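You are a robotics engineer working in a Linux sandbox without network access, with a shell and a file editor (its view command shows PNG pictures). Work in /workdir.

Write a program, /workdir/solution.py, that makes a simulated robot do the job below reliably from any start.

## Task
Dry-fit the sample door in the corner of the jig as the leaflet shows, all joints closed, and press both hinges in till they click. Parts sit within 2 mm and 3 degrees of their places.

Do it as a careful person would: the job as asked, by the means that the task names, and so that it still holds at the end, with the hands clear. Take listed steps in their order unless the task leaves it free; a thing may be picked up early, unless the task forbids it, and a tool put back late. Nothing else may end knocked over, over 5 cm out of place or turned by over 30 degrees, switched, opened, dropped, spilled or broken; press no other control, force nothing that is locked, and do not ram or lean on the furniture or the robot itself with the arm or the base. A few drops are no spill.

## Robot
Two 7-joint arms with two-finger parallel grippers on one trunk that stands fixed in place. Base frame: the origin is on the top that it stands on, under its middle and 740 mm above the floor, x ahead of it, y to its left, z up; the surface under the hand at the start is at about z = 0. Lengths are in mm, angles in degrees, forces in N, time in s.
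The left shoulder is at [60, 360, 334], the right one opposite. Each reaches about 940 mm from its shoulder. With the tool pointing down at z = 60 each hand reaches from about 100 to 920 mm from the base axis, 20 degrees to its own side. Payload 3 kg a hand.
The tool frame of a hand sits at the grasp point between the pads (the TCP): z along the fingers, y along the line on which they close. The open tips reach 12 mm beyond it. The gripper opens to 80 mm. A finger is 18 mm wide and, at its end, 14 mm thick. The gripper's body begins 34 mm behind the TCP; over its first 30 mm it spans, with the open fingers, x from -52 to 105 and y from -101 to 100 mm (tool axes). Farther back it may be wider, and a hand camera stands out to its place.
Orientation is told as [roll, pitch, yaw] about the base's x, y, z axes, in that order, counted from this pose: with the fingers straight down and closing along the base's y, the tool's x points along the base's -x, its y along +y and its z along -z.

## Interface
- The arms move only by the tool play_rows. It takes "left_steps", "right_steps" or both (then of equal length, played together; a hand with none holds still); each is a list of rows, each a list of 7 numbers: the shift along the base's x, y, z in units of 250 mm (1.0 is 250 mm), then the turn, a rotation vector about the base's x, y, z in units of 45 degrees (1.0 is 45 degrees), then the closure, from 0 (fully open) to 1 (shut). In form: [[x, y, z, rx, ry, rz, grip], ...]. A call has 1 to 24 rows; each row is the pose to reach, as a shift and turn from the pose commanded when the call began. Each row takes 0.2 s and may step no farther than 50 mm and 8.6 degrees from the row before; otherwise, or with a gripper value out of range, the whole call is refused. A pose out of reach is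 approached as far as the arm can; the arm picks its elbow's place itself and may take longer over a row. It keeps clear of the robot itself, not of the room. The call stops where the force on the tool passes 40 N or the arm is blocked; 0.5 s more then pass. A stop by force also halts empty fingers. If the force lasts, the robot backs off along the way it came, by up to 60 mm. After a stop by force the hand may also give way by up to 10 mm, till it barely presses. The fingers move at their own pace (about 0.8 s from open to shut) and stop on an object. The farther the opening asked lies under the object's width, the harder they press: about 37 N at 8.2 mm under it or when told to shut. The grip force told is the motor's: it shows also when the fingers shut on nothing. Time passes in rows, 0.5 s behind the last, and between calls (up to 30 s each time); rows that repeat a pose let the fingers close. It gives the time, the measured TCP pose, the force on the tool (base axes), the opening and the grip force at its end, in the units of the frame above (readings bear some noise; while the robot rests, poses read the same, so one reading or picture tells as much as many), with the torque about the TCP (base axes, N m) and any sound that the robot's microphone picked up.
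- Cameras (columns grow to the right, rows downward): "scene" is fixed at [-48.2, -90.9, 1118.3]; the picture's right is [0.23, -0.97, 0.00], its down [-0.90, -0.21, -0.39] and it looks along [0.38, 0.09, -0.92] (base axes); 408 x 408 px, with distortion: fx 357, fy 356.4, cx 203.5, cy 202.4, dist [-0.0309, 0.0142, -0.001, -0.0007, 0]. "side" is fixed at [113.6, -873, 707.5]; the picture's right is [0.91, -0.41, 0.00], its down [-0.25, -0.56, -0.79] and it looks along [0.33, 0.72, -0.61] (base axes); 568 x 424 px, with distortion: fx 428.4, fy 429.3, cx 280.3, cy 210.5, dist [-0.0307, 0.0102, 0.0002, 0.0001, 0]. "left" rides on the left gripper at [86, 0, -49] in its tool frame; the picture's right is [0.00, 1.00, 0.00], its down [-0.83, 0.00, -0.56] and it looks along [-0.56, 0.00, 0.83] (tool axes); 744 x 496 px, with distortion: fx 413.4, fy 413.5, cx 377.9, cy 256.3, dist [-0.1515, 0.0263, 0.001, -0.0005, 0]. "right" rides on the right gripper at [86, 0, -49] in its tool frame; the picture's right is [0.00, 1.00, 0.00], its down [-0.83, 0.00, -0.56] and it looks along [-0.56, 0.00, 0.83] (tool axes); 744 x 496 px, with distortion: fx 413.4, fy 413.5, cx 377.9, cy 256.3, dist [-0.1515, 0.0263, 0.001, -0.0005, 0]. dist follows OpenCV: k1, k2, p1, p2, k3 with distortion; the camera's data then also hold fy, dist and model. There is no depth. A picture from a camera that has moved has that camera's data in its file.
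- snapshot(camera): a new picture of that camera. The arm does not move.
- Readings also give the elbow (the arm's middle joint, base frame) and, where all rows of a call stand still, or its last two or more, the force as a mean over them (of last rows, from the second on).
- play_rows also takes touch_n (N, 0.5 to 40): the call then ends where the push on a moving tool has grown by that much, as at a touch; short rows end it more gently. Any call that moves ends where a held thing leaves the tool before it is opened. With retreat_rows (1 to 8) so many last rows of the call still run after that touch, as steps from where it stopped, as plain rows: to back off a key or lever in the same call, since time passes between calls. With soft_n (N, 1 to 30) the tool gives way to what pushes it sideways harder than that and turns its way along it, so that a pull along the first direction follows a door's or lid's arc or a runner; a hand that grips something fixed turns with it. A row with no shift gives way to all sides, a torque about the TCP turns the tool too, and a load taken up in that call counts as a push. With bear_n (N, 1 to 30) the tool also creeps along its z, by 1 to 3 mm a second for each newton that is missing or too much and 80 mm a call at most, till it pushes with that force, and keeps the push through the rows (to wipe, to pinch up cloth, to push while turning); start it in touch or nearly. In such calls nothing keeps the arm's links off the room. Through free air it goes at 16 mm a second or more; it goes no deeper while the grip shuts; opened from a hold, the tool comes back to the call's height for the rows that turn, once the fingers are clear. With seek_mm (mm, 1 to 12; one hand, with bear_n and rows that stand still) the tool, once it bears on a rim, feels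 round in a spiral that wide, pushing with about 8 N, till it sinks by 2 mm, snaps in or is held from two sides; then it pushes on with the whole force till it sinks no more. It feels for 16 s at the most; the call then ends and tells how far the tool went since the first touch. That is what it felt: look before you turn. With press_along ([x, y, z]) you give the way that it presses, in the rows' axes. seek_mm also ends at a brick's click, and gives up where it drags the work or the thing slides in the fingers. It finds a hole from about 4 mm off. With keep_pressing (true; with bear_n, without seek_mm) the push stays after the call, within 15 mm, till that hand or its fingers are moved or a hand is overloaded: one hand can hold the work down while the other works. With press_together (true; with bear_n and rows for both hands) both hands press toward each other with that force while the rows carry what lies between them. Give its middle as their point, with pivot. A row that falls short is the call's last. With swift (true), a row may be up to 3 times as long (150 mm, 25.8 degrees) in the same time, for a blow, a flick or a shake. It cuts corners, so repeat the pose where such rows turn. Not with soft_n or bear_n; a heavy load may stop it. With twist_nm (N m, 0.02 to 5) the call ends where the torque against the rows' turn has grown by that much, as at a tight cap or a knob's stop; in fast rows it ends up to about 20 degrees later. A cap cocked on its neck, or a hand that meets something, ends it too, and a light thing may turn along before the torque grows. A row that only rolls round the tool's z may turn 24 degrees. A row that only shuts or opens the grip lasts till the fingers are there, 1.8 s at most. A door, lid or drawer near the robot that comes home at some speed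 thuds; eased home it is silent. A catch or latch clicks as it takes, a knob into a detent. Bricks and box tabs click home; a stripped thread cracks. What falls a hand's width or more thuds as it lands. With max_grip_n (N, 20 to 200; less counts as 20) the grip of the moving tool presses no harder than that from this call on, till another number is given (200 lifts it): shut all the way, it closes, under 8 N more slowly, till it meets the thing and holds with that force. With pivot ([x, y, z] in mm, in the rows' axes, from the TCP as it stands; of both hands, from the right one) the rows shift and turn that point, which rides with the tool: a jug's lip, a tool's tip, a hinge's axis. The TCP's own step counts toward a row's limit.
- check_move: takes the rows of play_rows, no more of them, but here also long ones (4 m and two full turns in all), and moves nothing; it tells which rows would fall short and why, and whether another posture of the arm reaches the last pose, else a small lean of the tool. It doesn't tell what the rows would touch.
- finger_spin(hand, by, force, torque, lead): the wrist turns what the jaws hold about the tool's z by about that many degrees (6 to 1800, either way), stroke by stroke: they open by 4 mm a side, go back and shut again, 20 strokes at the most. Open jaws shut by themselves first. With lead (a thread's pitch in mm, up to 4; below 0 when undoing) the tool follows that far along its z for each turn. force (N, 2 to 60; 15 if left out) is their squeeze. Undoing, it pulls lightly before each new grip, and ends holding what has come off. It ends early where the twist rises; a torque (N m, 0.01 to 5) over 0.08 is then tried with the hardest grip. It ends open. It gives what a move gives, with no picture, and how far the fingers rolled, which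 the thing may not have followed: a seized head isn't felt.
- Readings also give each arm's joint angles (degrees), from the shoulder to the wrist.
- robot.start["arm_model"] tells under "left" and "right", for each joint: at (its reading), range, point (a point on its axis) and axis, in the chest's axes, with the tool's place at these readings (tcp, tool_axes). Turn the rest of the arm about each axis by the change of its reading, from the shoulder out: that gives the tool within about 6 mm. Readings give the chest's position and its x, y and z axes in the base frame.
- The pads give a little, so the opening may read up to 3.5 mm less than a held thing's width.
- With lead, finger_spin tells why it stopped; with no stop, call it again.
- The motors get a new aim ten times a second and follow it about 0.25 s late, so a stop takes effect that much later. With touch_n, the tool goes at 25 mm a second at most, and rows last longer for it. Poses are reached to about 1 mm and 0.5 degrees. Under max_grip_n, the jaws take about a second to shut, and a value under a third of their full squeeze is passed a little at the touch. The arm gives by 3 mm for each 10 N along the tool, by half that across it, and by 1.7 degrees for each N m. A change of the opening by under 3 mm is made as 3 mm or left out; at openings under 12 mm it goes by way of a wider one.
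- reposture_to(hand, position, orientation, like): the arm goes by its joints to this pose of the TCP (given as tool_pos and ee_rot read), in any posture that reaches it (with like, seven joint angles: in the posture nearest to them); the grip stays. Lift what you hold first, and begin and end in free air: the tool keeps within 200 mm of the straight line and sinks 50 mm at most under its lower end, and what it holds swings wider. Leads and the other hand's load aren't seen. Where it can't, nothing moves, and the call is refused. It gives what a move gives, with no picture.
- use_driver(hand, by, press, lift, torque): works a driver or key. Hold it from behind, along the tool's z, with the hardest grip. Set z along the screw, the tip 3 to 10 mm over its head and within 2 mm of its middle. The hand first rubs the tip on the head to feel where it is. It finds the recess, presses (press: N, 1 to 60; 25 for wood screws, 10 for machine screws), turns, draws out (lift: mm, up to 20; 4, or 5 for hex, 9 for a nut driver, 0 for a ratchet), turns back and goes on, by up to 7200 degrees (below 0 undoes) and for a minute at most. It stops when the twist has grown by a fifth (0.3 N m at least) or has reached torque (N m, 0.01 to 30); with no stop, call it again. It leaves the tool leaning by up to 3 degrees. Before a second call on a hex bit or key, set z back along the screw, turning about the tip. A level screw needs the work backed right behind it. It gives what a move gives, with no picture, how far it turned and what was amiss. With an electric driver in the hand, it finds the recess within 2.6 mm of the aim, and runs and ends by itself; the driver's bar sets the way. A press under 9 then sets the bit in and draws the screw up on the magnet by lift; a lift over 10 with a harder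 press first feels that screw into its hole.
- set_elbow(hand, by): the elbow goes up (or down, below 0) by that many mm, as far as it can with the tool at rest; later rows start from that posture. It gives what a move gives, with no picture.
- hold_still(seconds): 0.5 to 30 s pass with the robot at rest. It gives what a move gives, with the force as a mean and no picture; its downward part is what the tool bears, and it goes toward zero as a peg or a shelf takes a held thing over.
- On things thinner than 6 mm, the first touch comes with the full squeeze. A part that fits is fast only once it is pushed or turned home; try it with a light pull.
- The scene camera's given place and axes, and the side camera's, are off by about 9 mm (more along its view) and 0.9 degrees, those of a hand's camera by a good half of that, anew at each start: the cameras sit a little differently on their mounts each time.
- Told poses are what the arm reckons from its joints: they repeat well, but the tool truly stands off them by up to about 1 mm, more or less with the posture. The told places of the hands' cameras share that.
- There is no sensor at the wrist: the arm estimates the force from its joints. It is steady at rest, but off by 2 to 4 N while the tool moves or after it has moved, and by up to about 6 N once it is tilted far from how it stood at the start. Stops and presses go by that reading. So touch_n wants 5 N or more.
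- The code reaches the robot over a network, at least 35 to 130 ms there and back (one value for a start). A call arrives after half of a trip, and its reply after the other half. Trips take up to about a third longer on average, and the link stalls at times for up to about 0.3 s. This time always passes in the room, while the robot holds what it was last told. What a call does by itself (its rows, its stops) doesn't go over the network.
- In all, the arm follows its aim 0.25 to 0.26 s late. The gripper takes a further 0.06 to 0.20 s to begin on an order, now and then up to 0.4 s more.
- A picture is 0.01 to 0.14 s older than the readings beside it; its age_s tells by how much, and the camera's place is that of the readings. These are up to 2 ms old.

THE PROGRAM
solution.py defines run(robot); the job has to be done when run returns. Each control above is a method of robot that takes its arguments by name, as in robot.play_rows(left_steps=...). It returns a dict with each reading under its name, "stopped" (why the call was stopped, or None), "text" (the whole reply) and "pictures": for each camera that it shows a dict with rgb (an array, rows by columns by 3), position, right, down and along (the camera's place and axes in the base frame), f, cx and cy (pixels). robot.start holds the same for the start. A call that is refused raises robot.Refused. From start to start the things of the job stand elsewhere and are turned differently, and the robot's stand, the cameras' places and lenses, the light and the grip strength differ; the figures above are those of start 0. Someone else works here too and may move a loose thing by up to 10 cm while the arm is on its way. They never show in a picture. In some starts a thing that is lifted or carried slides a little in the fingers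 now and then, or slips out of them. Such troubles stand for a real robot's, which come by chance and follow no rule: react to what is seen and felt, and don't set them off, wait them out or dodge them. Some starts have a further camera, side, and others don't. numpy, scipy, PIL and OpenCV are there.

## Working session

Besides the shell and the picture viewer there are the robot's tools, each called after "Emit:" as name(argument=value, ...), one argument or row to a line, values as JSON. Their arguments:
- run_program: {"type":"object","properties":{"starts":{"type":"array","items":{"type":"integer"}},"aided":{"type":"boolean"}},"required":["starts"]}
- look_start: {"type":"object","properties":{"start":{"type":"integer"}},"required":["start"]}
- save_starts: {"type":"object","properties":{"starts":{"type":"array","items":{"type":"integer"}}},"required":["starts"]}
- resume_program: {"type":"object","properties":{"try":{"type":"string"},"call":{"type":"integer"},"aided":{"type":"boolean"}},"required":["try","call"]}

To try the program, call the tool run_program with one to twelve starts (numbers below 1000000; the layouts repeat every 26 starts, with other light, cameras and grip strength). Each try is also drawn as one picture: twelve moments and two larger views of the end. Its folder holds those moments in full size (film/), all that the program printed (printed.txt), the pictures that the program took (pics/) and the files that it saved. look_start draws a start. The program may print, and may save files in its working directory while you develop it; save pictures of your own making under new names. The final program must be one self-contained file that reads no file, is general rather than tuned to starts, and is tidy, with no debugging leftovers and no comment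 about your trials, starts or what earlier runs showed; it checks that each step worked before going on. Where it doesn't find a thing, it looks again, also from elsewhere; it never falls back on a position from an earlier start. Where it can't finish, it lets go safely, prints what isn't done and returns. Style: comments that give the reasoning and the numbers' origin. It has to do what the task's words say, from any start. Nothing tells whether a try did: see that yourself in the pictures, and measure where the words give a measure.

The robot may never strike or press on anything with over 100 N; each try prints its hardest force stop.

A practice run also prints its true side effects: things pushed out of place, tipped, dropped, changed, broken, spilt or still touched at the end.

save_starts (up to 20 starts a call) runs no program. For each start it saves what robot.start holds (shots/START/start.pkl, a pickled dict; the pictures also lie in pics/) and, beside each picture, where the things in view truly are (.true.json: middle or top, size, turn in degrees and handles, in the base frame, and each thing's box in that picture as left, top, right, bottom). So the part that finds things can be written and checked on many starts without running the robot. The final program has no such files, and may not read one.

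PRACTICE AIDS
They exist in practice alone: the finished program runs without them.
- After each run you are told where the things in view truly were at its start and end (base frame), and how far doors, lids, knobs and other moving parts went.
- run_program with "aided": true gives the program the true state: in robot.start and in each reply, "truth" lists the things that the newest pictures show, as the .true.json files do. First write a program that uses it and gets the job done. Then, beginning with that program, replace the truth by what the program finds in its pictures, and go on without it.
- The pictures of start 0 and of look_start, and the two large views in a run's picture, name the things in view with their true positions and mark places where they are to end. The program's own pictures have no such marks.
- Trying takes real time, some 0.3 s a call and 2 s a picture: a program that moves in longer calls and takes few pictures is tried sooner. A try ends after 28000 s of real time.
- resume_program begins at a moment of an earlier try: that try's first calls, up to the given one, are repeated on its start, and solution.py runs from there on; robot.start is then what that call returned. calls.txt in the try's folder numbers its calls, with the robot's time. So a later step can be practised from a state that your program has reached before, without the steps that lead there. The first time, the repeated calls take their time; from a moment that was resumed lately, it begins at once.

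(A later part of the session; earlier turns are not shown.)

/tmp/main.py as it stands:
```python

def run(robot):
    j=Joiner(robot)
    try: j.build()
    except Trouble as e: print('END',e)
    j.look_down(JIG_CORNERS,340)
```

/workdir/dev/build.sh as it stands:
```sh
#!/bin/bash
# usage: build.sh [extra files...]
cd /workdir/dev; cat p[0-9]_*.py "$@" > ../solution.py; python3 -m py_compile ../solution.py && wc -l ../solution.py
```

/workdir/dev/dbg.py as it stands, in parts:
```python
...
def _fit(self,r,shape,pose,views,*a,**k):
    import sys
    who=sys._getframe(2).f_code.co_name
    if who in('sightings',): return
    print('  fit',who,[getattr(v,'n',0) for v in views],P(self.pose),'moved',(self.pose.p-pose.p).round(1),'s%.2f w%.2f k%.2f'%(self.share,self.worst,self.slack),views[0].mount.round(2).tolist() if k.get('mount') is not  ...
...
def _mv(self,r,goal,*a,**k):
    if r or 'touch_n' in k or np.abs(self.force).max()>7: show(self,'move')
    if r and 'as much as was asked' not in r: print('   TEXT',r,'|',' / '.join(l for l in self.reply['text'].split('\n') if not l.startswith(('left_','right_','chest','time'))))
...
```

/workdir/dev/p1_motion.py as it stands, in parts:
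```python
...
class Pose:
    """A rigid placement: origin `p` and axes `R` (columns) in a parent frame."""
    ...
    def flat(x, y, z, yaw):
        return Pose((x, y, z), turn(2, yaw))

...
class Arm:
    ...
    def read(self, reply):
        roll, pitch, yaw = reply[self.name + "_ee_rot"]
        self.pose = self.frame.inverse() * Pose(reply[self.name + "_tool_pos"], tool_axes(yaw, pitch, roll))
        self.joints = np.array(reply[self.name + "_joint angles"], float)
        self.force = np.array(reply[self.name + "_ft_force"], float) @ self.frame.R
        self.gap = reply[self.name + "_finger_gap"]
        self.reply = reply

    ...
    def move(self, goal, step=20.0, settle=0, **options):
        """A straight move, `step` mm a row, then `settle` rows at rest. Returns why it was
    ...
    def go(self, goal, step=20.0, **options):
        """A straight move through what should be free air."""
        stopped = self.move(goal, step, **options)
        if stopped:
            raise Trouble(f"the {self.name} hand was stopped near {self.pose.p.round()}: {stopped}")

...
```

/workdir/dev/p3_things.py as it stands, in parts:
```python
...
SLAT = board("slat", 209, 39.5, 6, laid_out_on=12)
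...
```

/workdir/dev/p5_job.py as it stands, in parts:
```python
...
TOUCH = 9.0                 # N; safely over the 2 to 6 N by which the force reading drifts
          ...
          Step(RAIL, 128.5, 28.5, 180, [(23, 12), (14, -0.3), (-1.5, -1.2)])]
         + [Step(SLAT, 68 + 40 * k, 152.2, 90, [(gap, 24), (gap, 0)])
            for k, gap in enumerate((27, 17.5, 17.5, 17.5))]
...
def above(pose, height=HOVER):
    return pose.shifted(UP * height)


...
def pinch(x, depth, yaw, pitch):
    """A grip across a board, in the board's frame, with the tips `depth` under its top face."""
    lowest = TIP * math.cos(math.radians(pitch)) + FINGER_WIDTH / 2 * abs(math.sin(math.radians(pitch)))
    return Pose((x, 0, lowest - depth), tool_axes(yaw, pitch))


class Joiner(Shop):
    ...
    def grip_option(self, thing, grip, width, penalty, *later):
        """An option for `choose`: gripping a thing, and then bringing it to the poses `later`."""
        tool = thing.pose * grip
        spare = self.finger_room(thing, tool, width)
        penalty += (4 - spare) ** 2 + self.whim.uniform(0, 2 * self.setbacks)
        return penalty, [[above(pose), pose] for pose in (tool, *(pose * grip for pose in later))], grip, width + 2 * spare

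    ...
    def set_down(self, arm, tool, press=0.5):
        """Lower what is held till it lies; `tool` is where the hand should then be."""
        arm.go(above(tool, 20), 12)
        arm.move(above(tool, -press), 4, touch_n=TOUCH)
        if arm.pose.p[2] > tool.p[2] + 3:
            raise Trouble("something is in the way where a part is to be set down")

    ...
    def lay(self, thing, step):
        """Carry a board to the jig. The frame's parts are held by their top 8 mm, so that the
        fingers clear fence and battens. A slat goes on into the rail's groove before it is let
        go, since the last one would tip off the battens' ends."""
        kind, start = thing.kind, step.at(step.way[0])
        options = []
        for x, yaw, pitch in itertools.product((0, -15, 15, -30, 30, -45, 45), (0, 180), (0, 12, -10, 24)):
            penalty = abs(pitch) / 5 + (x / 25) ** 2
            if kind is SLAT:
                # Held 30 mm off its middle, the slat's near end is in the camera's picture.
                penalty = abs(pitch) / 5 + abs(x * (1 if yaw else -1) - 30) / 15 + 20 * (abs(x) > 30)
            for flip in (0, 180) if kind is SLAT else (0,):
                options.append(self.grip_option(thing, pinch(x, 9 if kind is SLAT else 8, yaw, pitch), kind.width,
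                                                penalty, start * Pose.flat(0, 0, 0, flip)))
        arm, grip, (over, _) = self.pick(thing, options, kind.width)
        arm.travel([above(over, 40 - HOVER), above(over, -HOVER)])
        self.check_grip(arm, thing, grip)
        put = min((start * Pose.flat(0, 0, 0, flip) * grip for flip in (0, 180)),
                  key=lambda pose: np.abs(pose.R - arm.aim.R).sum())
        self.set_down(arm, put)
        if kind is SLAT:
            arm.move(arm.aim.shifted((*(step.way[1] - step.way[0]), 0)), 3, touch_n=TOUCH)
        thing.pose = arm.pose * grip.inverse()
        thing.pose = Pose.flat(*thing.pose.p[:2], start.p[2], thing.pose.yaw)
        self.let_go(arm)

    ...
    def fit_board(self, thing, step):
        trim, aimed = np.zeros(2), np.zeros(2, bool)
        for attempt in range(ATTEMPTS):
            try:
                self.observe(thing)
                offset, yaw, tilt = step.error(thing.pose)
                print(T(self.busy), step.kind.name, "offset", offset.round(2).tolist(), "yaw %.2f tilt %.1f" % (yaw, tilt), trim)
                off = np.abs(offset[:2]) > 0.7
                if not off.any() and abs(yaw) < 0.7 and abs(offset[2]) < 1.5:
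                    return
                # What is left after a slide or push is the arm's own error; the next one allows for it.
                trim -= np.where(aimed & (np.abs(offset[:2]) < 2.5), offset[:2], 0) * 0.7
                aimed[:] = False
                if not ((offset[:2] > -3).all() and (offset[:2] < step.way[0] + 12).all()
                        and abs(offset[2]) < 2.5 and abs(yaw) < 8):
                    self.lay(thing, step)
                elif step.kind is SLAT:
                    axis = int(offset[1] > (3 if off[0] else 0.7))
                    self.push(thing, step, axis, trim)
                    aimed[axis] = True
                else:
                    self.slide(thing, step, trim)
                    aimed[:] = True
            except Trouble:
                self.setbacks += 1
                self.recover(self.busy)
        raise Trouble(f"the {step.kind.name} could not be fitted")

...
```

```bash
cd /workdir; grep -v -E 'fit (anchor|calib|measure)' runs/010_start0/printed.txt | cut -c1-200 | sed -n '/slat offset/,$p' | head -60
```

```text
t244 slat offset [-42.16, 348.59, -6.6] yaw -3.17 tilt 0.0 [0. 0.]
  move r t253 aim [ 24.  470.6  21. ] d [-0.4  0.4 -0.6] F [-0.   1.4  2.1] gap 48.1 J [5, 22, -3, 150, 9, 8, 87]  
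  gap0 r t255 aim [ 24.  470.6  21. ] d [-0.2  0.3 -0.6] F [0.5 1.9 2.6] gap 39.1 J [5, 22, -3, 150, 9, 8, 87]  
  fit check_grip [34] [ 95.2 176.1  65.6] y-90.1 t0.3 moved [1.2 0.  1.6] s1.00 w1.00 k63.25 
   inhand [-30.   -1.1   1.4] y179.8 t179.9 was [-30.   0.   3.] y180.0 t180.0
  move r t266 aim [ 94.9 206.4  30.8] d [0. 0. 0.] F [0.3 0.9 0.6] gap 39.1 J [31, 21, 5, 148, -9, 11, -46] stopped in row 6 (right hand): the force on the tool passed its limit at 40 
   TEXT stopped in row 6 (right hand): the force on the tool passed its limit at 40 N (the readings are from after the stop); the commanded pose is now the measured one | right joints allow a turn abo
  TROUBLE something is in the way where a part is to be set down
  move r t267 aim [ 94.9 206.4  30.6] d [-0.2 -0.   0. ] F [-0.   1.1  0.4] gap 39.1 J [31, 21, 5, 148, -9, 11, -46] stopped in row 2 (right hand): the force on the tool changed by as much as  
t273 slat offset [27.63, 23.5, -0.67] yaw -0.25 tilt 0.3 [0. 0.]
  move r t280 aim [ 95.6 295.4  29.1] d [-0.5 -0.4 -0.4] F [0.9 1.7 2. ] gap 0.0 J [39, 18, -7, 155, 20, 7, -78]  
  move r t283 aim [ 95.6 265.7  29.1] d [-0.4  0.2  0.1] F [0.2 0.8 0.8] gap 0.0 J [43, 19, -8, 153, 19, 8, -74]  
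t287 slat offset [27.75, 0.11, 0.0] yaw -0.07 tilt 0.0 [0. 0.]
  move r t297 aim [130.6 152.2  29.1] d [-0.1  0.1 -0.2] F [-1.2  0.3  2.4] gap 50.2 J [52, 22, -4, 146, 8, 12, 40]  
  move r t300 aim [ 96.8 152.2  29.1] d [-0.3 -0.  -0.3] F [1.1 1.8 0.9] gap 50.2 J [49, 25, -5, 141, 8, 14, 37]  
t305 slat offset [0.09, -0.07, 0.0] yaw -0.08 tilt 0.0 [ 0.  -0.1]
t308 slat offset [-12.4, 343.38, -6.6] yaw -1.95 tilt 0.0 [0. 0.]
  move r t319 aim [ 96.6 524.5  21. ] d [-0.4 -0.3 -0.8] F [ 0.2 -0.2  2.3] gap 48.1 J [-98, 58, 66, 153, -95, 51, -38]  
  gap0 r t320 aim [ 96.6 524.5  21. ] d [-0.3 -0.2 -0.8] F [ 0.1 -0.2  2.1] gap 39.1 J [-98, 58, 66, 153, -95, 51, -38]  
  fit check_grip [40] [126.  176.5  66.2] y90.0 t0.1 moved [0.1 0.  1.7] s1.00 w1.00 k63.25 
   inhand [30.   0.2  1.5] y0.1 t179.7 was [30.  0.  3.] y-0.0 t180.0
  move r t333 aim [125.5 206.2  30.8] d [-0.4 -0.4  0. ] F [-0.8 -0.4  1.2] gap 39.1 J [32, 20, 5, 152, -12, 9, -42] stopped in row 6 (right hand): the force on the tool changed by as much as  
  TROUBLE something is in the way where a part is to be set down
  move r t334 aim [125.5 206.2  30.8] d [-0.5 -0.4  0. ] F [-0.5  0.2  2.9] gap 39.1 J [32, 20, 5, 152, -12, 9, -42] stopped in row 2 (right hand): the force on the tool changed by as much as  
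t340 slat offset [17.8, 24.21, -0.58] yaw 0.08 tilt 0.5 [0. 0.]
  move r t350 aim [125.8 296.   29.1] d [ 0.  -0.3 -0.3] F [0.8 0.1 2.6] gap 0.0 J [-62, 62, 69, 152, -94, 56, -4]  
  move r t353 aim [125.8 265.7  29.1] d [-0.4  0.1 -0.5] F [0.6 1.3 0.2] gap 0.0 J [-56, 64, 69, 150, -93, 57, 0]  
t362 slat offset [17.29, -0.11, 0.0] yaw -0.27 tilt 0.0 [0. 0.]
  move r t368 aim [160.3 152.2  29.1] d [-0.2  0.3 -0.5] F [0.4 1.2 1.6] gap 50.4 J [52, 21, -2, 149, 4, 10, 46]  
  move r t370 aim [136.8 152.2  29.1] d [ 0.1  0.1 -0.6] F [-0.2  0.4  1.1] gap 50.4 J [50, 22, -2, 147, 4, 12, 44]  
t375 slat offset [-0.06, -0.04, 0.0] yaw -0.04 tilt 0.0 [0.  0.1]
t377 slat offset [17.62, 342.13, -6.6] yaw -3.16 tilt 0.0 [0. 0.]
  move r t389 aim [163.8 464.5  21. ] d [ 0.  -0.7 -0.3] F [0.5 1.2 1.9] gap 48.1 J [10, 24, -20, 149, -136, -12, -139]  
  gap0 r t391 aim [163.8 464.5  21. ] d [ 0.  -0.7 -0.3] F [0.2 1.1 2.3] gap 39.1 J [10, 24, -20, 149, -136, -12, -139]  
  fit check_grip [46] [165.8 175.9  65.6] y-89.9 t0.2 moved [ 0.4 -0.   1.1] s1.00 w1.00 k63.25 
   inhand [-30.   -0.4   2.1] y-179.9 t179.7 was [-30.   0.   3.] y180.0 t180.0
  move r t403 aim [165.2 206.3  30.7] d [0. 0. 0.] F [0.9 0.6 1.4] gap 39.1 J [36, 17, 5, 157, -14, 6, -36] stopped in row 6 (right hand): the force on the tool passed its limit at 40 
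   TEXT stopped in row 6 (right hand): the force on the tool passed its limit at 40 N (the readings are from after the stop); the commanded pose is now the measured one | right joints allow a turn abo
  TROUBLE something is in the way where a part is to be set down
  move r t404 aim [165.2 206.3  30.7] d [-0.2 -0.   0. ] F [-0.1  1.3  1. ] gap 39.1 J [36, 17, 5, 157, -14, 6, -36] stopped in row 2 (right hand): the force on the tool changed by as much as  
t410 slat offset [17.78, 23.36, -0.6] yaw 0.56 tilt 0.2 [0. 0.]
  move r t428 aim [165.8 295.5  29.1] d [-0.5  0.2 -0.6] F [-0.1  1.7  0.9] gap 0.0 J [52, 29, -28, 139, -139, -20, 77]  
  move r t431 aim [165.8 265.7  29.1] d [ 0.2 -0.5 -0.7] F [-0.7  2.4  0.8] gap 0.0 J [58, 31, -30, 136, -138, -22, 81]  
t440 slat offset [17.4, -0.91, 0.0] yaw 0.09 tilt 0.0 [0. 0.]
  move r t446 aim [200.2 152.2  29.1] d [-0.1 -0.4 -0.3] F [-0.   0.2  0.7] gap 50.2 J [44, 19, 6, 153, -15, 8, 64]  
  move r t449 aim [176.8 152.2  29.1] d [-0.2 -0.1 -0.6] F [-0.   0.5  1.5] gap 50.2 J [41, 20, 6, 151, -14, 10, 61]  
t454 slat offset [0.05, -0.97, 0.0] yaw -0.26 tilt 0.0 [0.  0.6]
  move r t460 aim [183.  152.2  29.1] d [-0.1 -0.2 -0. ] F [1.  1.4 2.4] gap 50.2 J [50, 20, 0, 152, -2, 9, 52]  
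  move r t461 aim [176.7 152.2  29.1] d [-0.5 -0.2 -0.2] F [1.  0.3 1.9] gap 50.2 J [49, 20, 0, 151, -2, 9, 51]  
t466 slat offset [-0.23, -0.91, 0.0] yaw -0.06 tilt 0.0 [-0.   0.6]
  move r t472 aim [182.7 152.2  29.1] d [ 0.1 -0.6 -0.4] F [-1.2  2.1  1.8] gap 50.2 J [45, 20, 4, 152, -8, 9, 57]  
  move r t474 aim [176.9 152.2  29.1] d [ 0.5 -0.4 -0.3] F [-0.5  2.   1.3] gap 50.2 J [45, 20, 4, 151, -8, 9, 56]  
t479 slat offset [-0.36, -0.93, 0.0] yaw -0.01 tilt 0.0 [0.1 0.6]
  move r t485 aim [182.8 152.2  29.1] d [ 0.3  0.1 -0.2] F [-0.2  1.   2.1] gap 50.2 J [50, 20, 1, 152, -2, 8, 52]  
  move r t486 aim [177.1 152.2  29.1] d [ 0.  -0.4 -0.2] F [0.6 1.4 1.7] gap 50.2 J [49, 20, 1, 152, -2, 8, 52]  
t491 slat offset [-0.28, -1.02, 0.0] yaw -0.05 tilt 0.0 [0.4 0.6]
  move r t497 aim [183.1 152.2  29.1] d [-0.1 -0.4 -0.8] F [-0.9  0.3  2.9] gap 50.2 J [52, 20, -1, 152, 1, 8, 50]  
  move r t498 aim [177.3 152.2  29.1] d [-0.3 -0.6 -0.6] F [-0.   0.3  1.6] gap 50.2 J [51, 20, -1, 151, 1, 9, 50]  
t503 slat offset [-0.36, -1.05, 0.0] yaw -0.06 tilt 0.0 [0.6 0.6]
  move r t509 aim [183.3 152.2  29.1] d [-0.3 -0.2 -0.4] F [-0.7  1.9  2.4] gap 50.2 J [50, 20, 0, 152, 0, 8, 51]  
```

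```bash
cd /workdir; cat > dev/ed.py <<'E'
path=None
def edit(p):
    global s,path
    if path: open(path,'w').write(s)
    path=p and '/workdir/dev/'+p
    if p: s=open(path).read()
def rep(a,b):
    global s
    assert s.count(a)==1,(a,s.count(a));s=s.replace(a,b)
def between(a,b,new):
    global s
    i=s.index(a);j=s.index(b,i) if b else len(s);s=s[:i]+new+s[j:]
E
python3 - <<'E'
exec(open('dev/ed.py').read())
edit('p5_job.py')
between('''            penalty = abs(pitch) / 5 + (x / 25) ** 2
''','''        arm, grip, (over, _)''','''            # Near a slat's middle the fingers go down between the battens, elsewhere they may not.
            depth = 8 if kind is not SLAT else 9 if abs(x) <= 15 else 5
            penalty = abs(pitch) / 5 + (x / 25) ** 2 + 3 * (depth < 8)
            for flip in (0, 180) if kind is SLAT else (0,):
                options.append(self.grip_option(thing, pinch(x, depth, yaw, pitch), kind.width, penalty,
                                                start * Pose.flat(0, 0, 0, flip)))
''')
rep("[(gap, 24), (gap, 0)]","[(gap, 20), (gap, 0)]")
rep('''                off = np.abs(offset[:2]) > 0.7
''','''                off = (offset[:2] > 0.7) | (offset[:2] < (-2 if step.kind is SLAT else -0.7))
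''')
rep('''        arm.go(above(tool, 20), 12)
        arm.move(above(tool, -press), 4, touch_n=TOUCH)
''','''        arm.go(above(tool, 20), 12)
        if not arm.move(above(tool, 3), 4, touch_n=TOUCH):
            arm.move(above(tool, -press), 1.5, touch_n=TOUCH)
''')
edit('dbg.py')
rep("if r or 'touch_n' in k or np.abs","if r or np.abs")
rep("if who in('sightings',): return","if who in('sightings',) or who=='calibrate' and len(views)<7 or who in('anchor','measure') and self.share>.95 and self.worst>.8 and self.slack<1.5: return")
edit(None)
E
dev/build.sh dbg.py /tmp/main.py
```

```text
1486 ../solution.py
```

Emit:
run_program(
  starts=[0],
)

```text
start 0: the program ran to its end; ended at 933 s after 657 calls; force stops 1, the hardest at 40 N; side effects: none; picture: runs/011_start0/film.png
truly, at the start (base frame, mm): bored stile middle [335.0, 184.0, 10.0], turned -1.0 degrees; door rail middle [240.0, 395.0, 10.0], turned -6.0 degrees; door rail middle [460.0, 382.0, 10.0], turned 0.0 degrees; plain stile middle [380.0, 303.0, 10.0], turned 0.0 degrees; beaded slat middle [265.0, -380.0, 15.0], turned -92.0 degrees; beaded slat middle [335.0, -385.0, 15.0], turned -93.0 degrees; beaded slat middle [405.0, -386.0, 15.0], turned -92.0 degrees; beaded slat middle [475.0, -391.0, 15.0], turned -93.0 degrees; cup hinge middle [623.0, -334.0, 9.0], turned -67.0 degrees; cup hinge middle [601.0, -446.0, 9.0], turned 142.0 degrees; leaflet middle [642.0, -49.0, 133.0], turned -90.0 degrees; slat rest middle [370.0, -384.0, 6.0], turned -93.0 degrees; toe kick clip middle [495.0, -621.0, 14.0], turned -96.0 degrees; leg mount middle [387.0, -622.0, 28.0], turned 0.0 degrees; toe kick clip middle [496.0, -702.0, 14.0], turned -82.0 degrees; leg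 mount middle [387.0, -702.0, 28.0], turned 0.0 degrees
truly, at the end (base frame, mm): bored stile middle [469.0, -46.0, 22.0], turned -91.0 degrees; door rail middle [356.0, -167.0, 22.0], turned 179.0 degrees; door rail middle [360.0, 81.0, 22.0], turned 0.0 degrees; plain stile middle [257.0, -43.0, 22.0], turned 89.0 degrees; beaded slat middle [296.0, -42.0, 21.0], turned 89.0 degrees; beaded slat middle [336.0, -43.0, 21.0], turned 89.0 degrees; beaded slat middle [376.0, -44.0, 21.0], turned -91.0 degrees; beaded slat middle [416.0, -43.0, 21.0], turned 89.0 degrees; cup hinge middle [445.0, 29.0, 35.0], turned -75.0 degrees; cup hinge middle [601.0, -446.0, 9.0], turned 142.0 degrees; leaflet middle [642.0, -49.0, 133.0], turned -90.0 degrees; slat rest middle [370.0, -384.0, 6.0], turned -93.0 degrees
truly, parts that move: palm sander switch turns from 0 (shut) to 50 (open) degrees: -0 at the start, -0 to -0 on the way, -0 at the end; moisture meter power button slides from 0 (shut) to 3 (open) mm: -0 at the start, -0 to -0 on the way, -0 at the end; sander pad turns from 0 (shut) to 360 (open) degrees: -0 at the start, -0 to -0 on the way, -0 at the end; laser measure read button slides from 0 (shut) to 3 (open) mm: -0 at the start, -0 to -0 on the way, -0 at the end
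3.25 
  fit measure [111, 114] [ 42.1 278.1  11.5] y89.4 t0.0 moved [-0.2 -0.8  0. ] s0.23 w0.23 k0.32 
  fit measure [111, 114] [ 41.7 276.9  13.9] y89.7 t1.2 moved [-0.4 -1.2  2.4] s0.23 w0.23 k4.85 
  fit anchor [116] [0. 0. 0.] y0.0 t0.0 moved [0. 0. 0.] s0.00 w0.00 k63.25 
  fit measure [116] [74.7 83.4 16.8] y-159.5 t107.0 moved [-0.8 -1.9  0. ] s0.48 w0.00 k0.72 
  fit measure [116] [77.6 90.3 42.5] y-159.2 t109.5 moved [ 2.9  6.9 25.7] s0.31 w0.18 k3.46 
  fit measure [115, 116] [75.3 83.7 16.8] y-159.4 t107.0 moved [-0.2 -1.6  0. ] s0.36 w0.00 k0.75 
  fit measure [115, 116] [77.3 90.8 45.3] y-161.3 t109.3 moved [ 2.   7.2 28.5] s0.28 w0.13 k2.81 
  fit anchor [117] [0. 0. 0.] y0.0 t0.0 moved [0. 0. 0.] s0.00 w0.00 k63.25 
  fit measure [117] [30.1 74.8 47.8] y106.2 t107.0 moved [ 0.5 -0.6  0. ] s0.42 w0.36 k0.20 
  fit measure [117] [28.6 73.4 43.7] y106.2 t108.9 moved [-1.5 -1.4 -4.1] s0.57 w0.44 k0.81 
t913 hinge [28.6 73.4 43.7] y106.2 t108.9 seat [22.5 62.5 31. ] y90.0 t0.0
  fit measure [118] [28.7 72.1 43.7] y105.4 t108.9 moved [ 0.1 -1.3  0. ] s0.62 w0.33 k0.38 
  fit measure [118] [26.3 71.7 42.1] y104.0 t111.1 moved [-2.4 -0.4 -1.5] s0.67 w0.56 k1.02 
  TROUBLE the hinge is not where it was
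  fit anchor [119] [0. 0. 0.] y0.0 t0.0 moved [0. 0. 0.] s0.00 w0.00 k63.25 
  fit measure [119] [28.8 72.7 43.7] y105.6 t108.9 moved [ 0.2 -0.7  0. ] s0.54 w0.54 k0.19 
  fit measure [119] [29.5 72.8 44.9] y104.8 t112.0 moved [0.7 0.1 1.2] s0.62 w0.46 k0.84 
t922 hinge [28.8 72.7 43.7] y105.6 t108.9 seat [22.5 62.5 31. ] y90.0 t0.0
  fit measure [120] [28.4 72.2 43.7] y105.6 t108.9 moved [-0.4 -0.5  0. ] s0.62 w0.30 k0.28 
  fit measure [120] [29.  72.7 44.6] y105.2 t109.3 moved [0.6 0.5 0.9] s0.83 w0.70 k1.08 
  move r t930 aim [70.5 84.6 43.1] d [0. 0. 0.] F [-0.   0.8  1.8] gap 44.1 J [46, 28, 0, 129, 0, 23, 31] stopped in row 3 (right hand): the force on the tool passed its limit at 40 
   TEXT stopped in row 3 (right hand): the force on the tool passed its limit at 40 N (the readings are from after the stop); the commanded pose is now the measured one | right joints allow a turn about the tool's z of: [130.0, -280.0] / stops so far: 1, the hardest at 40 N / stopped in row 3 (right hand): the force on the tool passed its limit at 40 N (the readings are from after the stop); the commanded pose is now the measured one
  TROUBLE the fingers met something on their way down
  TROUBLE a hinge could not be pressed in
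END a hinge could not be pressed in
```

```bash
cd /workdir; ls; ls dev runs; wc -l dev/p*.py; grep -v -E 'fit (anchor|measure)' runs/011_start0/printed.txt | cut -c1-220 | tail -150
```

```text
__pycache__
dev
pics
runs
shots
solution.py
start0
dev:
build.sh
calib0.py
dbg.py
ed.py
explib.py
he0_left.npy
he0_right.npy
kin0.py
kin1.py
mont.py
mz.py
off.py
off2.py
p0_head.py
p1_motion.py
p2_vision.py
p3_things.py
p4_shop.py
p5_job.py
truth.py

runs:
003_start23
004_start0
005_start0
006_start14
007_start0
008_start0
009_start0
010_start0
011_start0
   13 dev/p0_head.py
  375 dev/p1_motion.py
  303 dev/p2_vision.py
   69 dev/p3_things.py
  319 dev/p4_shop.py
  364 dev/p5_job.py
 1443 total
 found rail [ 259.9 -285.1   19. ] y173.7 t0.0
 found rail [  40.4 -270.8   19. ] y-0.0 t0.0
 found slat [235.  489.7  18. ] y88.0 t0.0
 found slat [165.3 494.7  18. ] y86.9 t0.0
 found slat [ 95.4 495.3  18. ] y88.1 t0.0
 found slat [ 25.5 500.7  18. ] y86.8 t0.0
 found hinge [-148.5  431.5   16.8] y112.9 t107.0
 found hinge [-82.8 576.5  16.8] y-37.8 t107.0
   bands 1 0.1 0.47 0.09
 groove bored stile [166.  -74.8  19. ] y178.8 t0.0
t140 bored stile offset [137.53, -227.3, -12.0] yaw 88.82 tilt 0.0 [0. 0.]
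  gap0 l t151 aim [135.8 -73.9  24.6] d [-0.5 -0.3  0.2] F [0.6 0.3 0.2] gap 56.7 J [32, 17, -1, 155, 19, 20, 12]  
  fit check_grip [23] [ 32.7 165.5  72.1] y90.5 t0.4 moved [0.  0.  0.6] s0.80 w0.60 k63.25 
   inhand [29.9 -0.1  5.2] y179.8 t168.3 was [30.   0.   5.6] y180.0 t168.0
t169 bored stile offset [4.44, 13.1, 0.0] yaw 0.22 tilt 0.0 [0. 0.]
  gap0 l t177 aim [ 32.9 165.6  38.4] d [ 0.2 -0.2 -0.2] F [-0.8 -1.  -0.3] gap 56.5 J [45, 34, 1, 119, -1, 27, -43]  
t187 bored stile offset [0.23, 0.1, 0.0] yaw -0.02 tilt 0.0 [0. 0.]
   bands -1 0.13 0.13 0.09
 groove rail [  40.5 -270.9   19. ] y-179.8 t0.0
t195 rail offset [-88.0, -299.42, -12.0] yaw 0.16 tilt 0.0 [0. 0.]
  gap0 l t206 aim [  40.5 -271.1   23. ] d [-0.3  0.1 -0.4] F [-0.1  0.4  0.9] gap 56.5 J [-9, 20, 4, 153, -12, 7, -174]  
  fit check_grip [29] [150.8  39.6  65.9] y-179.8 t1.3 moved [-0.  -0.  -4.9] s0.85 w0.64 k0.19 
   inhand [ 0.1 -0.2  8.9] y-0.3 t178.7 was [0. 0. 4.] y-0.0 t180.0
  move l t214 aim [151.5  40.5  39.6] d [-0.1 -0.6  0. ] F [ 0.   0.2 -0.2] gap 56.1 J [33, 18, 9, 152, -16, 10, -123] stopped in row 5 (left hand): the force on the tool changed by as much as w 
  TROUBLE something is in the way where a part is to be set down
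  move l t215 aim [151.5  40.5  39.5] d [-0.1 -0.7  0. ] F [ 1.1 -0.7  4. ] gap 56.1 J [33, 18, 9, 152, -16, 10, -123] stopped in row 1 (left hand): the force on the tool changed by as much as w 
t223 rail offset [23.11, 11.42, 0.82] yaw -0.23 tilt 1.0 [0. 0.]
  gap0 l t232 aim [151.7  40.   39.2] d [-0.1 -0.1  0.3] F [ 0.6 -0.3 -0.4] gap 56.1 J [54, 18, -7, 152, 7, 10, 41]  
t242 rail offset [0.03, 0.13, 0.0] yaw -0.13 tilt 0.0 [0. 0.]
t251 slat offset [-42.69, 348.05, -6.6] yaw -3.12 tilt 0.0 [0. 0.]
  gap0 r t261 aim [ 25.  500.3  21. ] d [-0.2  0.4 -0.4] F [0.1 0.  1.4] gap 39.1 J [1, 22, -3, 150, 8, 8, 83]  
  fit check_grip [34] [ 95.3 172.2  65.2] y-89.7 t0.2 moved [0.7 0.  1. ] s1.00 w1.00 k63.25 
   inhand [ 0.  -0.6  2. ] y179.7 t180.0 was [0. 0. 3.] y180.0 t180.0
t282 slat offset [27.1, -0.3, 0.0] yaw 0.27 tilt 0.0 [0. 0.]
t296 slat offset [0.11, 0.05, 0.0] yaw -0.24 tilt 0.0 [0. 0.]
t300 slat offset [-12.99, 343.16, -6.6] yaw -1.95 tilt 0.0 [0. 0.]
  gap0 r t313 aim [ 95.4 494.2  21. ] d [0.8 0.3 0.1] F [-0.7  0.5  2.5] gap 39.1 J [-91, 52, 65, 154, -93, 46, -33]  
  fit check_grip [39] [126.1 172.6  65.9] y89.6 t0.1 moved [ 0.5 -0.   1. ] s1.00 w1.00 k63.25 
   inhand [0.  0.5 2. ] y0.3 t179.8 was [0. 0. 3.] y-0.0 t180.0
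t334 slat offset [17.93, 0.54, 0.0] yaw -0.34 tilt 0.0 [0. 0.]
t348 slat offset [0.35, 0.43, 0.0] yaw 0.05 tilt 0.0 [0. 0.]
t351 slat offset [17.32, 342.18, -6.6] yaw -3.17 tilt 0.0 [0. 0.]
  gap0 r t365 aim [164.8 494.4  21. ] d [0.4 0.5 0.1] F [-1.3  1.5  2. ] gap 39.1 J [-15, 24, 22, 150, 134, -12, -36]  
  fit check_grip [44] [166.1 172.3  65. ] y-89.9 t0.3 moved [0.3 0.  0.6] s1.00 w1.00 k63.25 
   inhand [ 0.  -0.3  2.4] y179.8 t179.8 was [0. 0. 3.] y180.0 t180.0
t386 slat offset [17.47, 0.08, 0.0] yaw -0.02 tilt 0.0 [0. 0.]
t401 slat offset [0.22, 0.31, 0.0] yaw 0.17 tilt 0.0 [0. 0.]
t404 slat offset [46.89, 337.03, -6.6] yaw -1.97 tilt 0.0 [0. 0.]
  gap0 r t419 aim [235.3 504.2  22.6] d [ 0.5  0.2 -0.2] F [-0.2  0.7  2.1] gap 39.1 J [-51, 22, 10, 162, -124, -7, -186]  
  fit check_grip [49] [205.9 172.   65.9] y-89.9 t0.1 moved [ 0.2 -0.   1.3] s1.00 w1.00 k63.25 
   inhand [15.  -0.2  3.2] y-179.8 t167.9 was [15.   0.   4.6] y180.0 t168.0
t439 slat offset [18.14, -0.4, 0.0] yaw -0.38 tilt 0.0 [0. 0.]
t453 slat offset [0.16, 0.15, 0.0] yaw -0.02 tilt 0.0 [0. 0.]
   bands -1 0.12 0.48 0.11
 groove rail [ 259.1 -285.2   19. ] y173.8 t0.0
t467 rail offset [130.61, -561.68, -12.0] yaw 173.83 tilt 0.0 [0. 0.]
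  gap0 r t483 aim [ 216.3 -280.8   24.6] d [0.3 0.2 0.1] F [0.2 2.5 2.8] gap 56.5 J [53, 81, 43, 43, -34, 68, 85]  
  fit check_grip [55] [152.1 302.4  70.7] y-0.1 t0.2 moved [ 0.   0.7 -0.2] s0.93 w0.87 k63.25 
   inhand [45.  -0.7  6. ] y-180.0 t168.3 was [45.   0.   5.6] y180.0 t168.0
t509 rail offset [23.65, 25.1, 0.0] yaw -0.06 tilt 0.0 [0. 0.]
  gap0 r t521 aim [132.1 301.6  38.4] d [ 0.2  0.  -0.1] F [-0.1  0.9  3.3] gap 56.1 J [-62, 54, 69, 154, -90, 49, 86]  
t536 rail offset [-0.04, 0.04, 0.0] yaw 0.04 tilt 0.0 [0. 0.]
   bands -1 0.18 0.16 0.12
 groove plain stile [ 119.7 -192.3   19. ] y-179.8 t0.0
t545 plain stile offset [-108.85, -344.84, -12.0] yaw -89.82 tilt 0.0 [0. 0.]
  gap0 l t559 aim [  90.9 -192.1   24.4] d [ 0.4  0.3 -0.7] F [ 1.  -0.2  0.2] gap 56.7 J [-5, 17, 12, 156, -8, 18, -166]  
  fit check_grip [61] [258.2 165.   71.4] y-90.4 t0.4 moved [ 0.4 -0.1  0.9] s0.95 w0.92 k63.25 
   inhand [29.9 -0.3  4.3] y0.1 t169.7 was [30.   0.   5.4] y-0.0 t170.0
t578 plain stile offset [28.86, 11.43, 0.0] yaw -0.01 tilt 0.0 [0. 0.]
  gap0 l t586 aim [257.4 163.9  38.4] d [-0.1  0.4 -0. ] F [-0.3  0.8 -0.7] gap 56.5 J [57, 22, 8, 144, -11, 14, -16]  
t597 plain stile offset [-0.09, 0.05, 0.0] yaw 0.05 tilt 0.0 [0. 0.]
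t605 hinge [-149.1  432.3   16.8] y113.3 t107.0 seat [22.5 62.5 31. ] y90.0 t0.0
  gap0 r t615 aim [-108.2  449.9   16.8] d [0.6 0.5 0.3] F [-0.3  0.7  1.4] gap 18.1 J [-11, 35, 17, 128, 54, 4, 87]  
  fit check_grip [66] [129.5 208.5  86.6] y-0.5 t105.0 moved [0.8 1.6 0.4] s0.50 w0.48 k0.29 
   inhand [-0.6 11.4 43.7] y94.2 t94.9 was [ 0.  12.8 41.7] y90.0 t93.0
t634 hinge [128.1 207.4  41.2] y-0.3 t107.0 seat [22.5 62.5 31. ] y90.0 t0.0
  gap0 r t642 aim [127.5 149.5  42.6] d [0.1 0.6 0.1] F [ 0.4 -0.8  2.8] gap 17.4 J [58, 35, -3, 117, -24, 71, -18]  
  fit check_grip [69] [149.6  26.   78.6] y179.9 t2.7 moved [0.  1.  0.9] s0.65 w0.62 k0.78 
   inhand [ 0.  16.7 55. ] y90.2 t122.7 was [ 0.  18.2 55. ] y90.0 t120.0
t668 hinge [150.7  25.1  42.5] y179.7 t0.0 seat [22.5 62.5 31. ] y90.0 t0.0
  gap0 r t676 aim [150.9  12.9  99.5] d [ 0.  -0.3  0.1] F [-0.6  0.9  2.5] gap 18.1 J [59, 21, -1, 129, 1, 30, -32]  
  fit check_grip [72] [23.5 62.2 58.8] y90.1 t1.1 moved [ 1.  -0.5  1.7] s0.81 w0.50 k0.73 
   inhand [ 0.1 11.8 55.5] y-90.3 t179.0 was [ 0.  11.7 57. ] y-90.0 t180.0
  fit press_in [72] [22.4 62.  31. ] y90.0 t0.0 moved [-0.1 -0.5  0. ] s1.00 w1.00 k0.22 
before [ 0.1 -0.7 14. ]
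after [6.9 3.2 2.6] 6]
left_finger_gap: 61.3
left_gripper_force: 0.1
left_joint angles: [-24.0, -37.2, -14.4, 142.4, -9.1, 74.1, 6.9]
left_elbow: [-64.9, 327.0, 634.0]
right_tool_pos: [483.3, 43.9, 89.1]
right_ee_rot: [-0.3, -1.3, 0.2]
right_ft_force: [4.8, -3.2, 8.4]
right_mean force: [0.47, -2.2, 7.8]
right_moment: [0.04, 0.13, 0.13]
right_finger_gap: 18.1
right_gripper_force: 37.1
right_joint angles: [45.9, 27.6, -2.0, 120.1, -0.3, 31.5, 44.2]
right_elbow: [215.0, -203.9, 576.1]
right joints allow a turn about the tool's z of: [110.0, -290.0]
the right tool went since the first touch: [-7.7, -3.8, -0.1]
chest position: [-0.2, -0.1, 333.9]
chest axes: [[1.0, 0.0, 0.0001], [0.0, 1.0, 0.0], [-0.0001, 0.0, 1.0]] None
t712 hinge [29.9 67.  23.5] y84.0 t0.0 seat [22.5 62.5 31. ] y90.0 t0.0
  gap0 r t724 aim [15.1 66.7 80.5] d [ 0.1 -0.1  0.7] F [-2.1  1.1  1.1] gap 18.9 J [51, 29, -7, 119, 6, 32, 45]  
  fit check_grip [77] [23.7 61.8 56.4] y89.6 t0.5 moved [ 1.7 -0.5 -0.6] s0.21 w0.11 k1.72 
   inhand [ 0.1 12.9 57.7] y-89.9 t179.3 was [ 0.  11.7 57. ] y-90.0 t180.0
  fit press_in [77] [25.  66.4 31. ] y89.1 t0.0 moved [2.5 3.9 0. ] s0.52 w0.08 k0.33 
before [ 0.6  0.3 13.7]
after [-2.3  0.9  5.1] ow: [-64.9, 327.0, 634.0]
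right_tool_pos: [489.8, 41.7, 93.1]
right_ee_rot: [-0.2, 1.6, -0.7]
right_ft_force: [0.9, -0.8, 1.3]
right_mean force: [-1.48, -2.61, 9.09]
right_moment: [-0.04, 0.26, -0.19]
right_finger_gap: 18.1
right_gripper_force: 37.1
right_joint angles: [43.5, 28.1, -0.6, 117.8, 2.1, 35.4, 42.0]
right_elbow: [220.9, -207.8, 574.0]
right joints allow a turn about the tool's z of: [110.0, -290.0]
the right tool went since the first touch: [2.4, -1.0, -7.2]
chest position: [-0.2, -0.1, 333.9]
chest axes: [[1.0, 0.0, 0.0], [0.0, 1.0, 0.0], [0.0, 0.0, 1.0]]
stopped in row 6 (right hand): it sank and bears again, or is held from two sides; the commanded pose is now the measured one None
t750 hinge [19.5 66.4 11.5] y98.1 t0.0 seat [22.5 62.5 31. ] y90.0 t0.0
  move r t760 aim [ 4.5 66.7 80.9] d [-0.9 -0.7  0. ] F [-0.   0.5  2.6] gap 44.1 J [40, 30, 2, 118, 6, 31, 35] stopped in row 3 (right hand): the force on the tool changed by as much as  
  TROUBLE the fingers met something on their way down
t783 hinge [-74.2 182.7  19.3] y-54.8 t2.1 seat [22.5 62.5 31. ] y90.0 t0.0
  TROUBLE no arm reaches there
  TROUBLE no arm reaches there
t803 hinge [34.  73.5 16.8] y103.2 t107.0 seat [22.5 62.5 31. ] y90.0 t0.0
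  TROUBLE the hinge is not where it was
t816 hinge [33.8 72.7 16.8] y105.3 t107.0 seat [22.5 62.5 31. ] y90.0 t0.0
  TROUBLE the hinge is not where it was
t825 hinge [34.3 72.6 16.8] y105.3 t107.0 seat [22.5 62.5 31. ] y90.0 t0.0
  TROUBLE the hinge is not where it was
t834 hinge [33.9 71.9 16.8] y106.9 t107.0 seat [22.5 62.5 31. ] y90.0 t0.0
  TROUBLE the hinge is not where it was
t870 hinge [33.7 74.  16.8] y103.5 t107.0 seat [22.5 62.5 31. ] y90.0 t0.0
  TROUBLE the hinge is not where it was
t883 hinge [33.7 73.1 16.8] y104.1 t107.0 seat [22.5 62.5 31. ] y90.0 t0.0
  TROUBLE the hinge is not where it was
t913 hinge [28.6 73.4 43.7] y106.2 t108.9 seat [22.5 62.5 31. ] y90.0 t0.0
  TROUBLE the hinge is not where it was
t922 hinge [28.8 72.7 43.7] y105.6 t108.9 seat [22.5 62.5 31. ] y90.0 t0.0
  move r t930 aim [70.5 84.6 43.1] d [0. 0. 0.] F [-0.   0.8  1.8] gap 44.1 J [46, 28, 0, 129, 0, 23, 31] stopped in row 3 (right hand): the force on the tool passed its limit at 40 
   TEXT stopped in row 3 (right hand): the force on the tool passed its limit at 40 N (the readings are from after the stop); the commanded pose is now the measured one | right joints allow a turn about the tool's z of: 
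  TROUBLE the fingers met something on their way down
  TROUBLE a hinge could not be pressed in
END a hinge could not be pressed in
```

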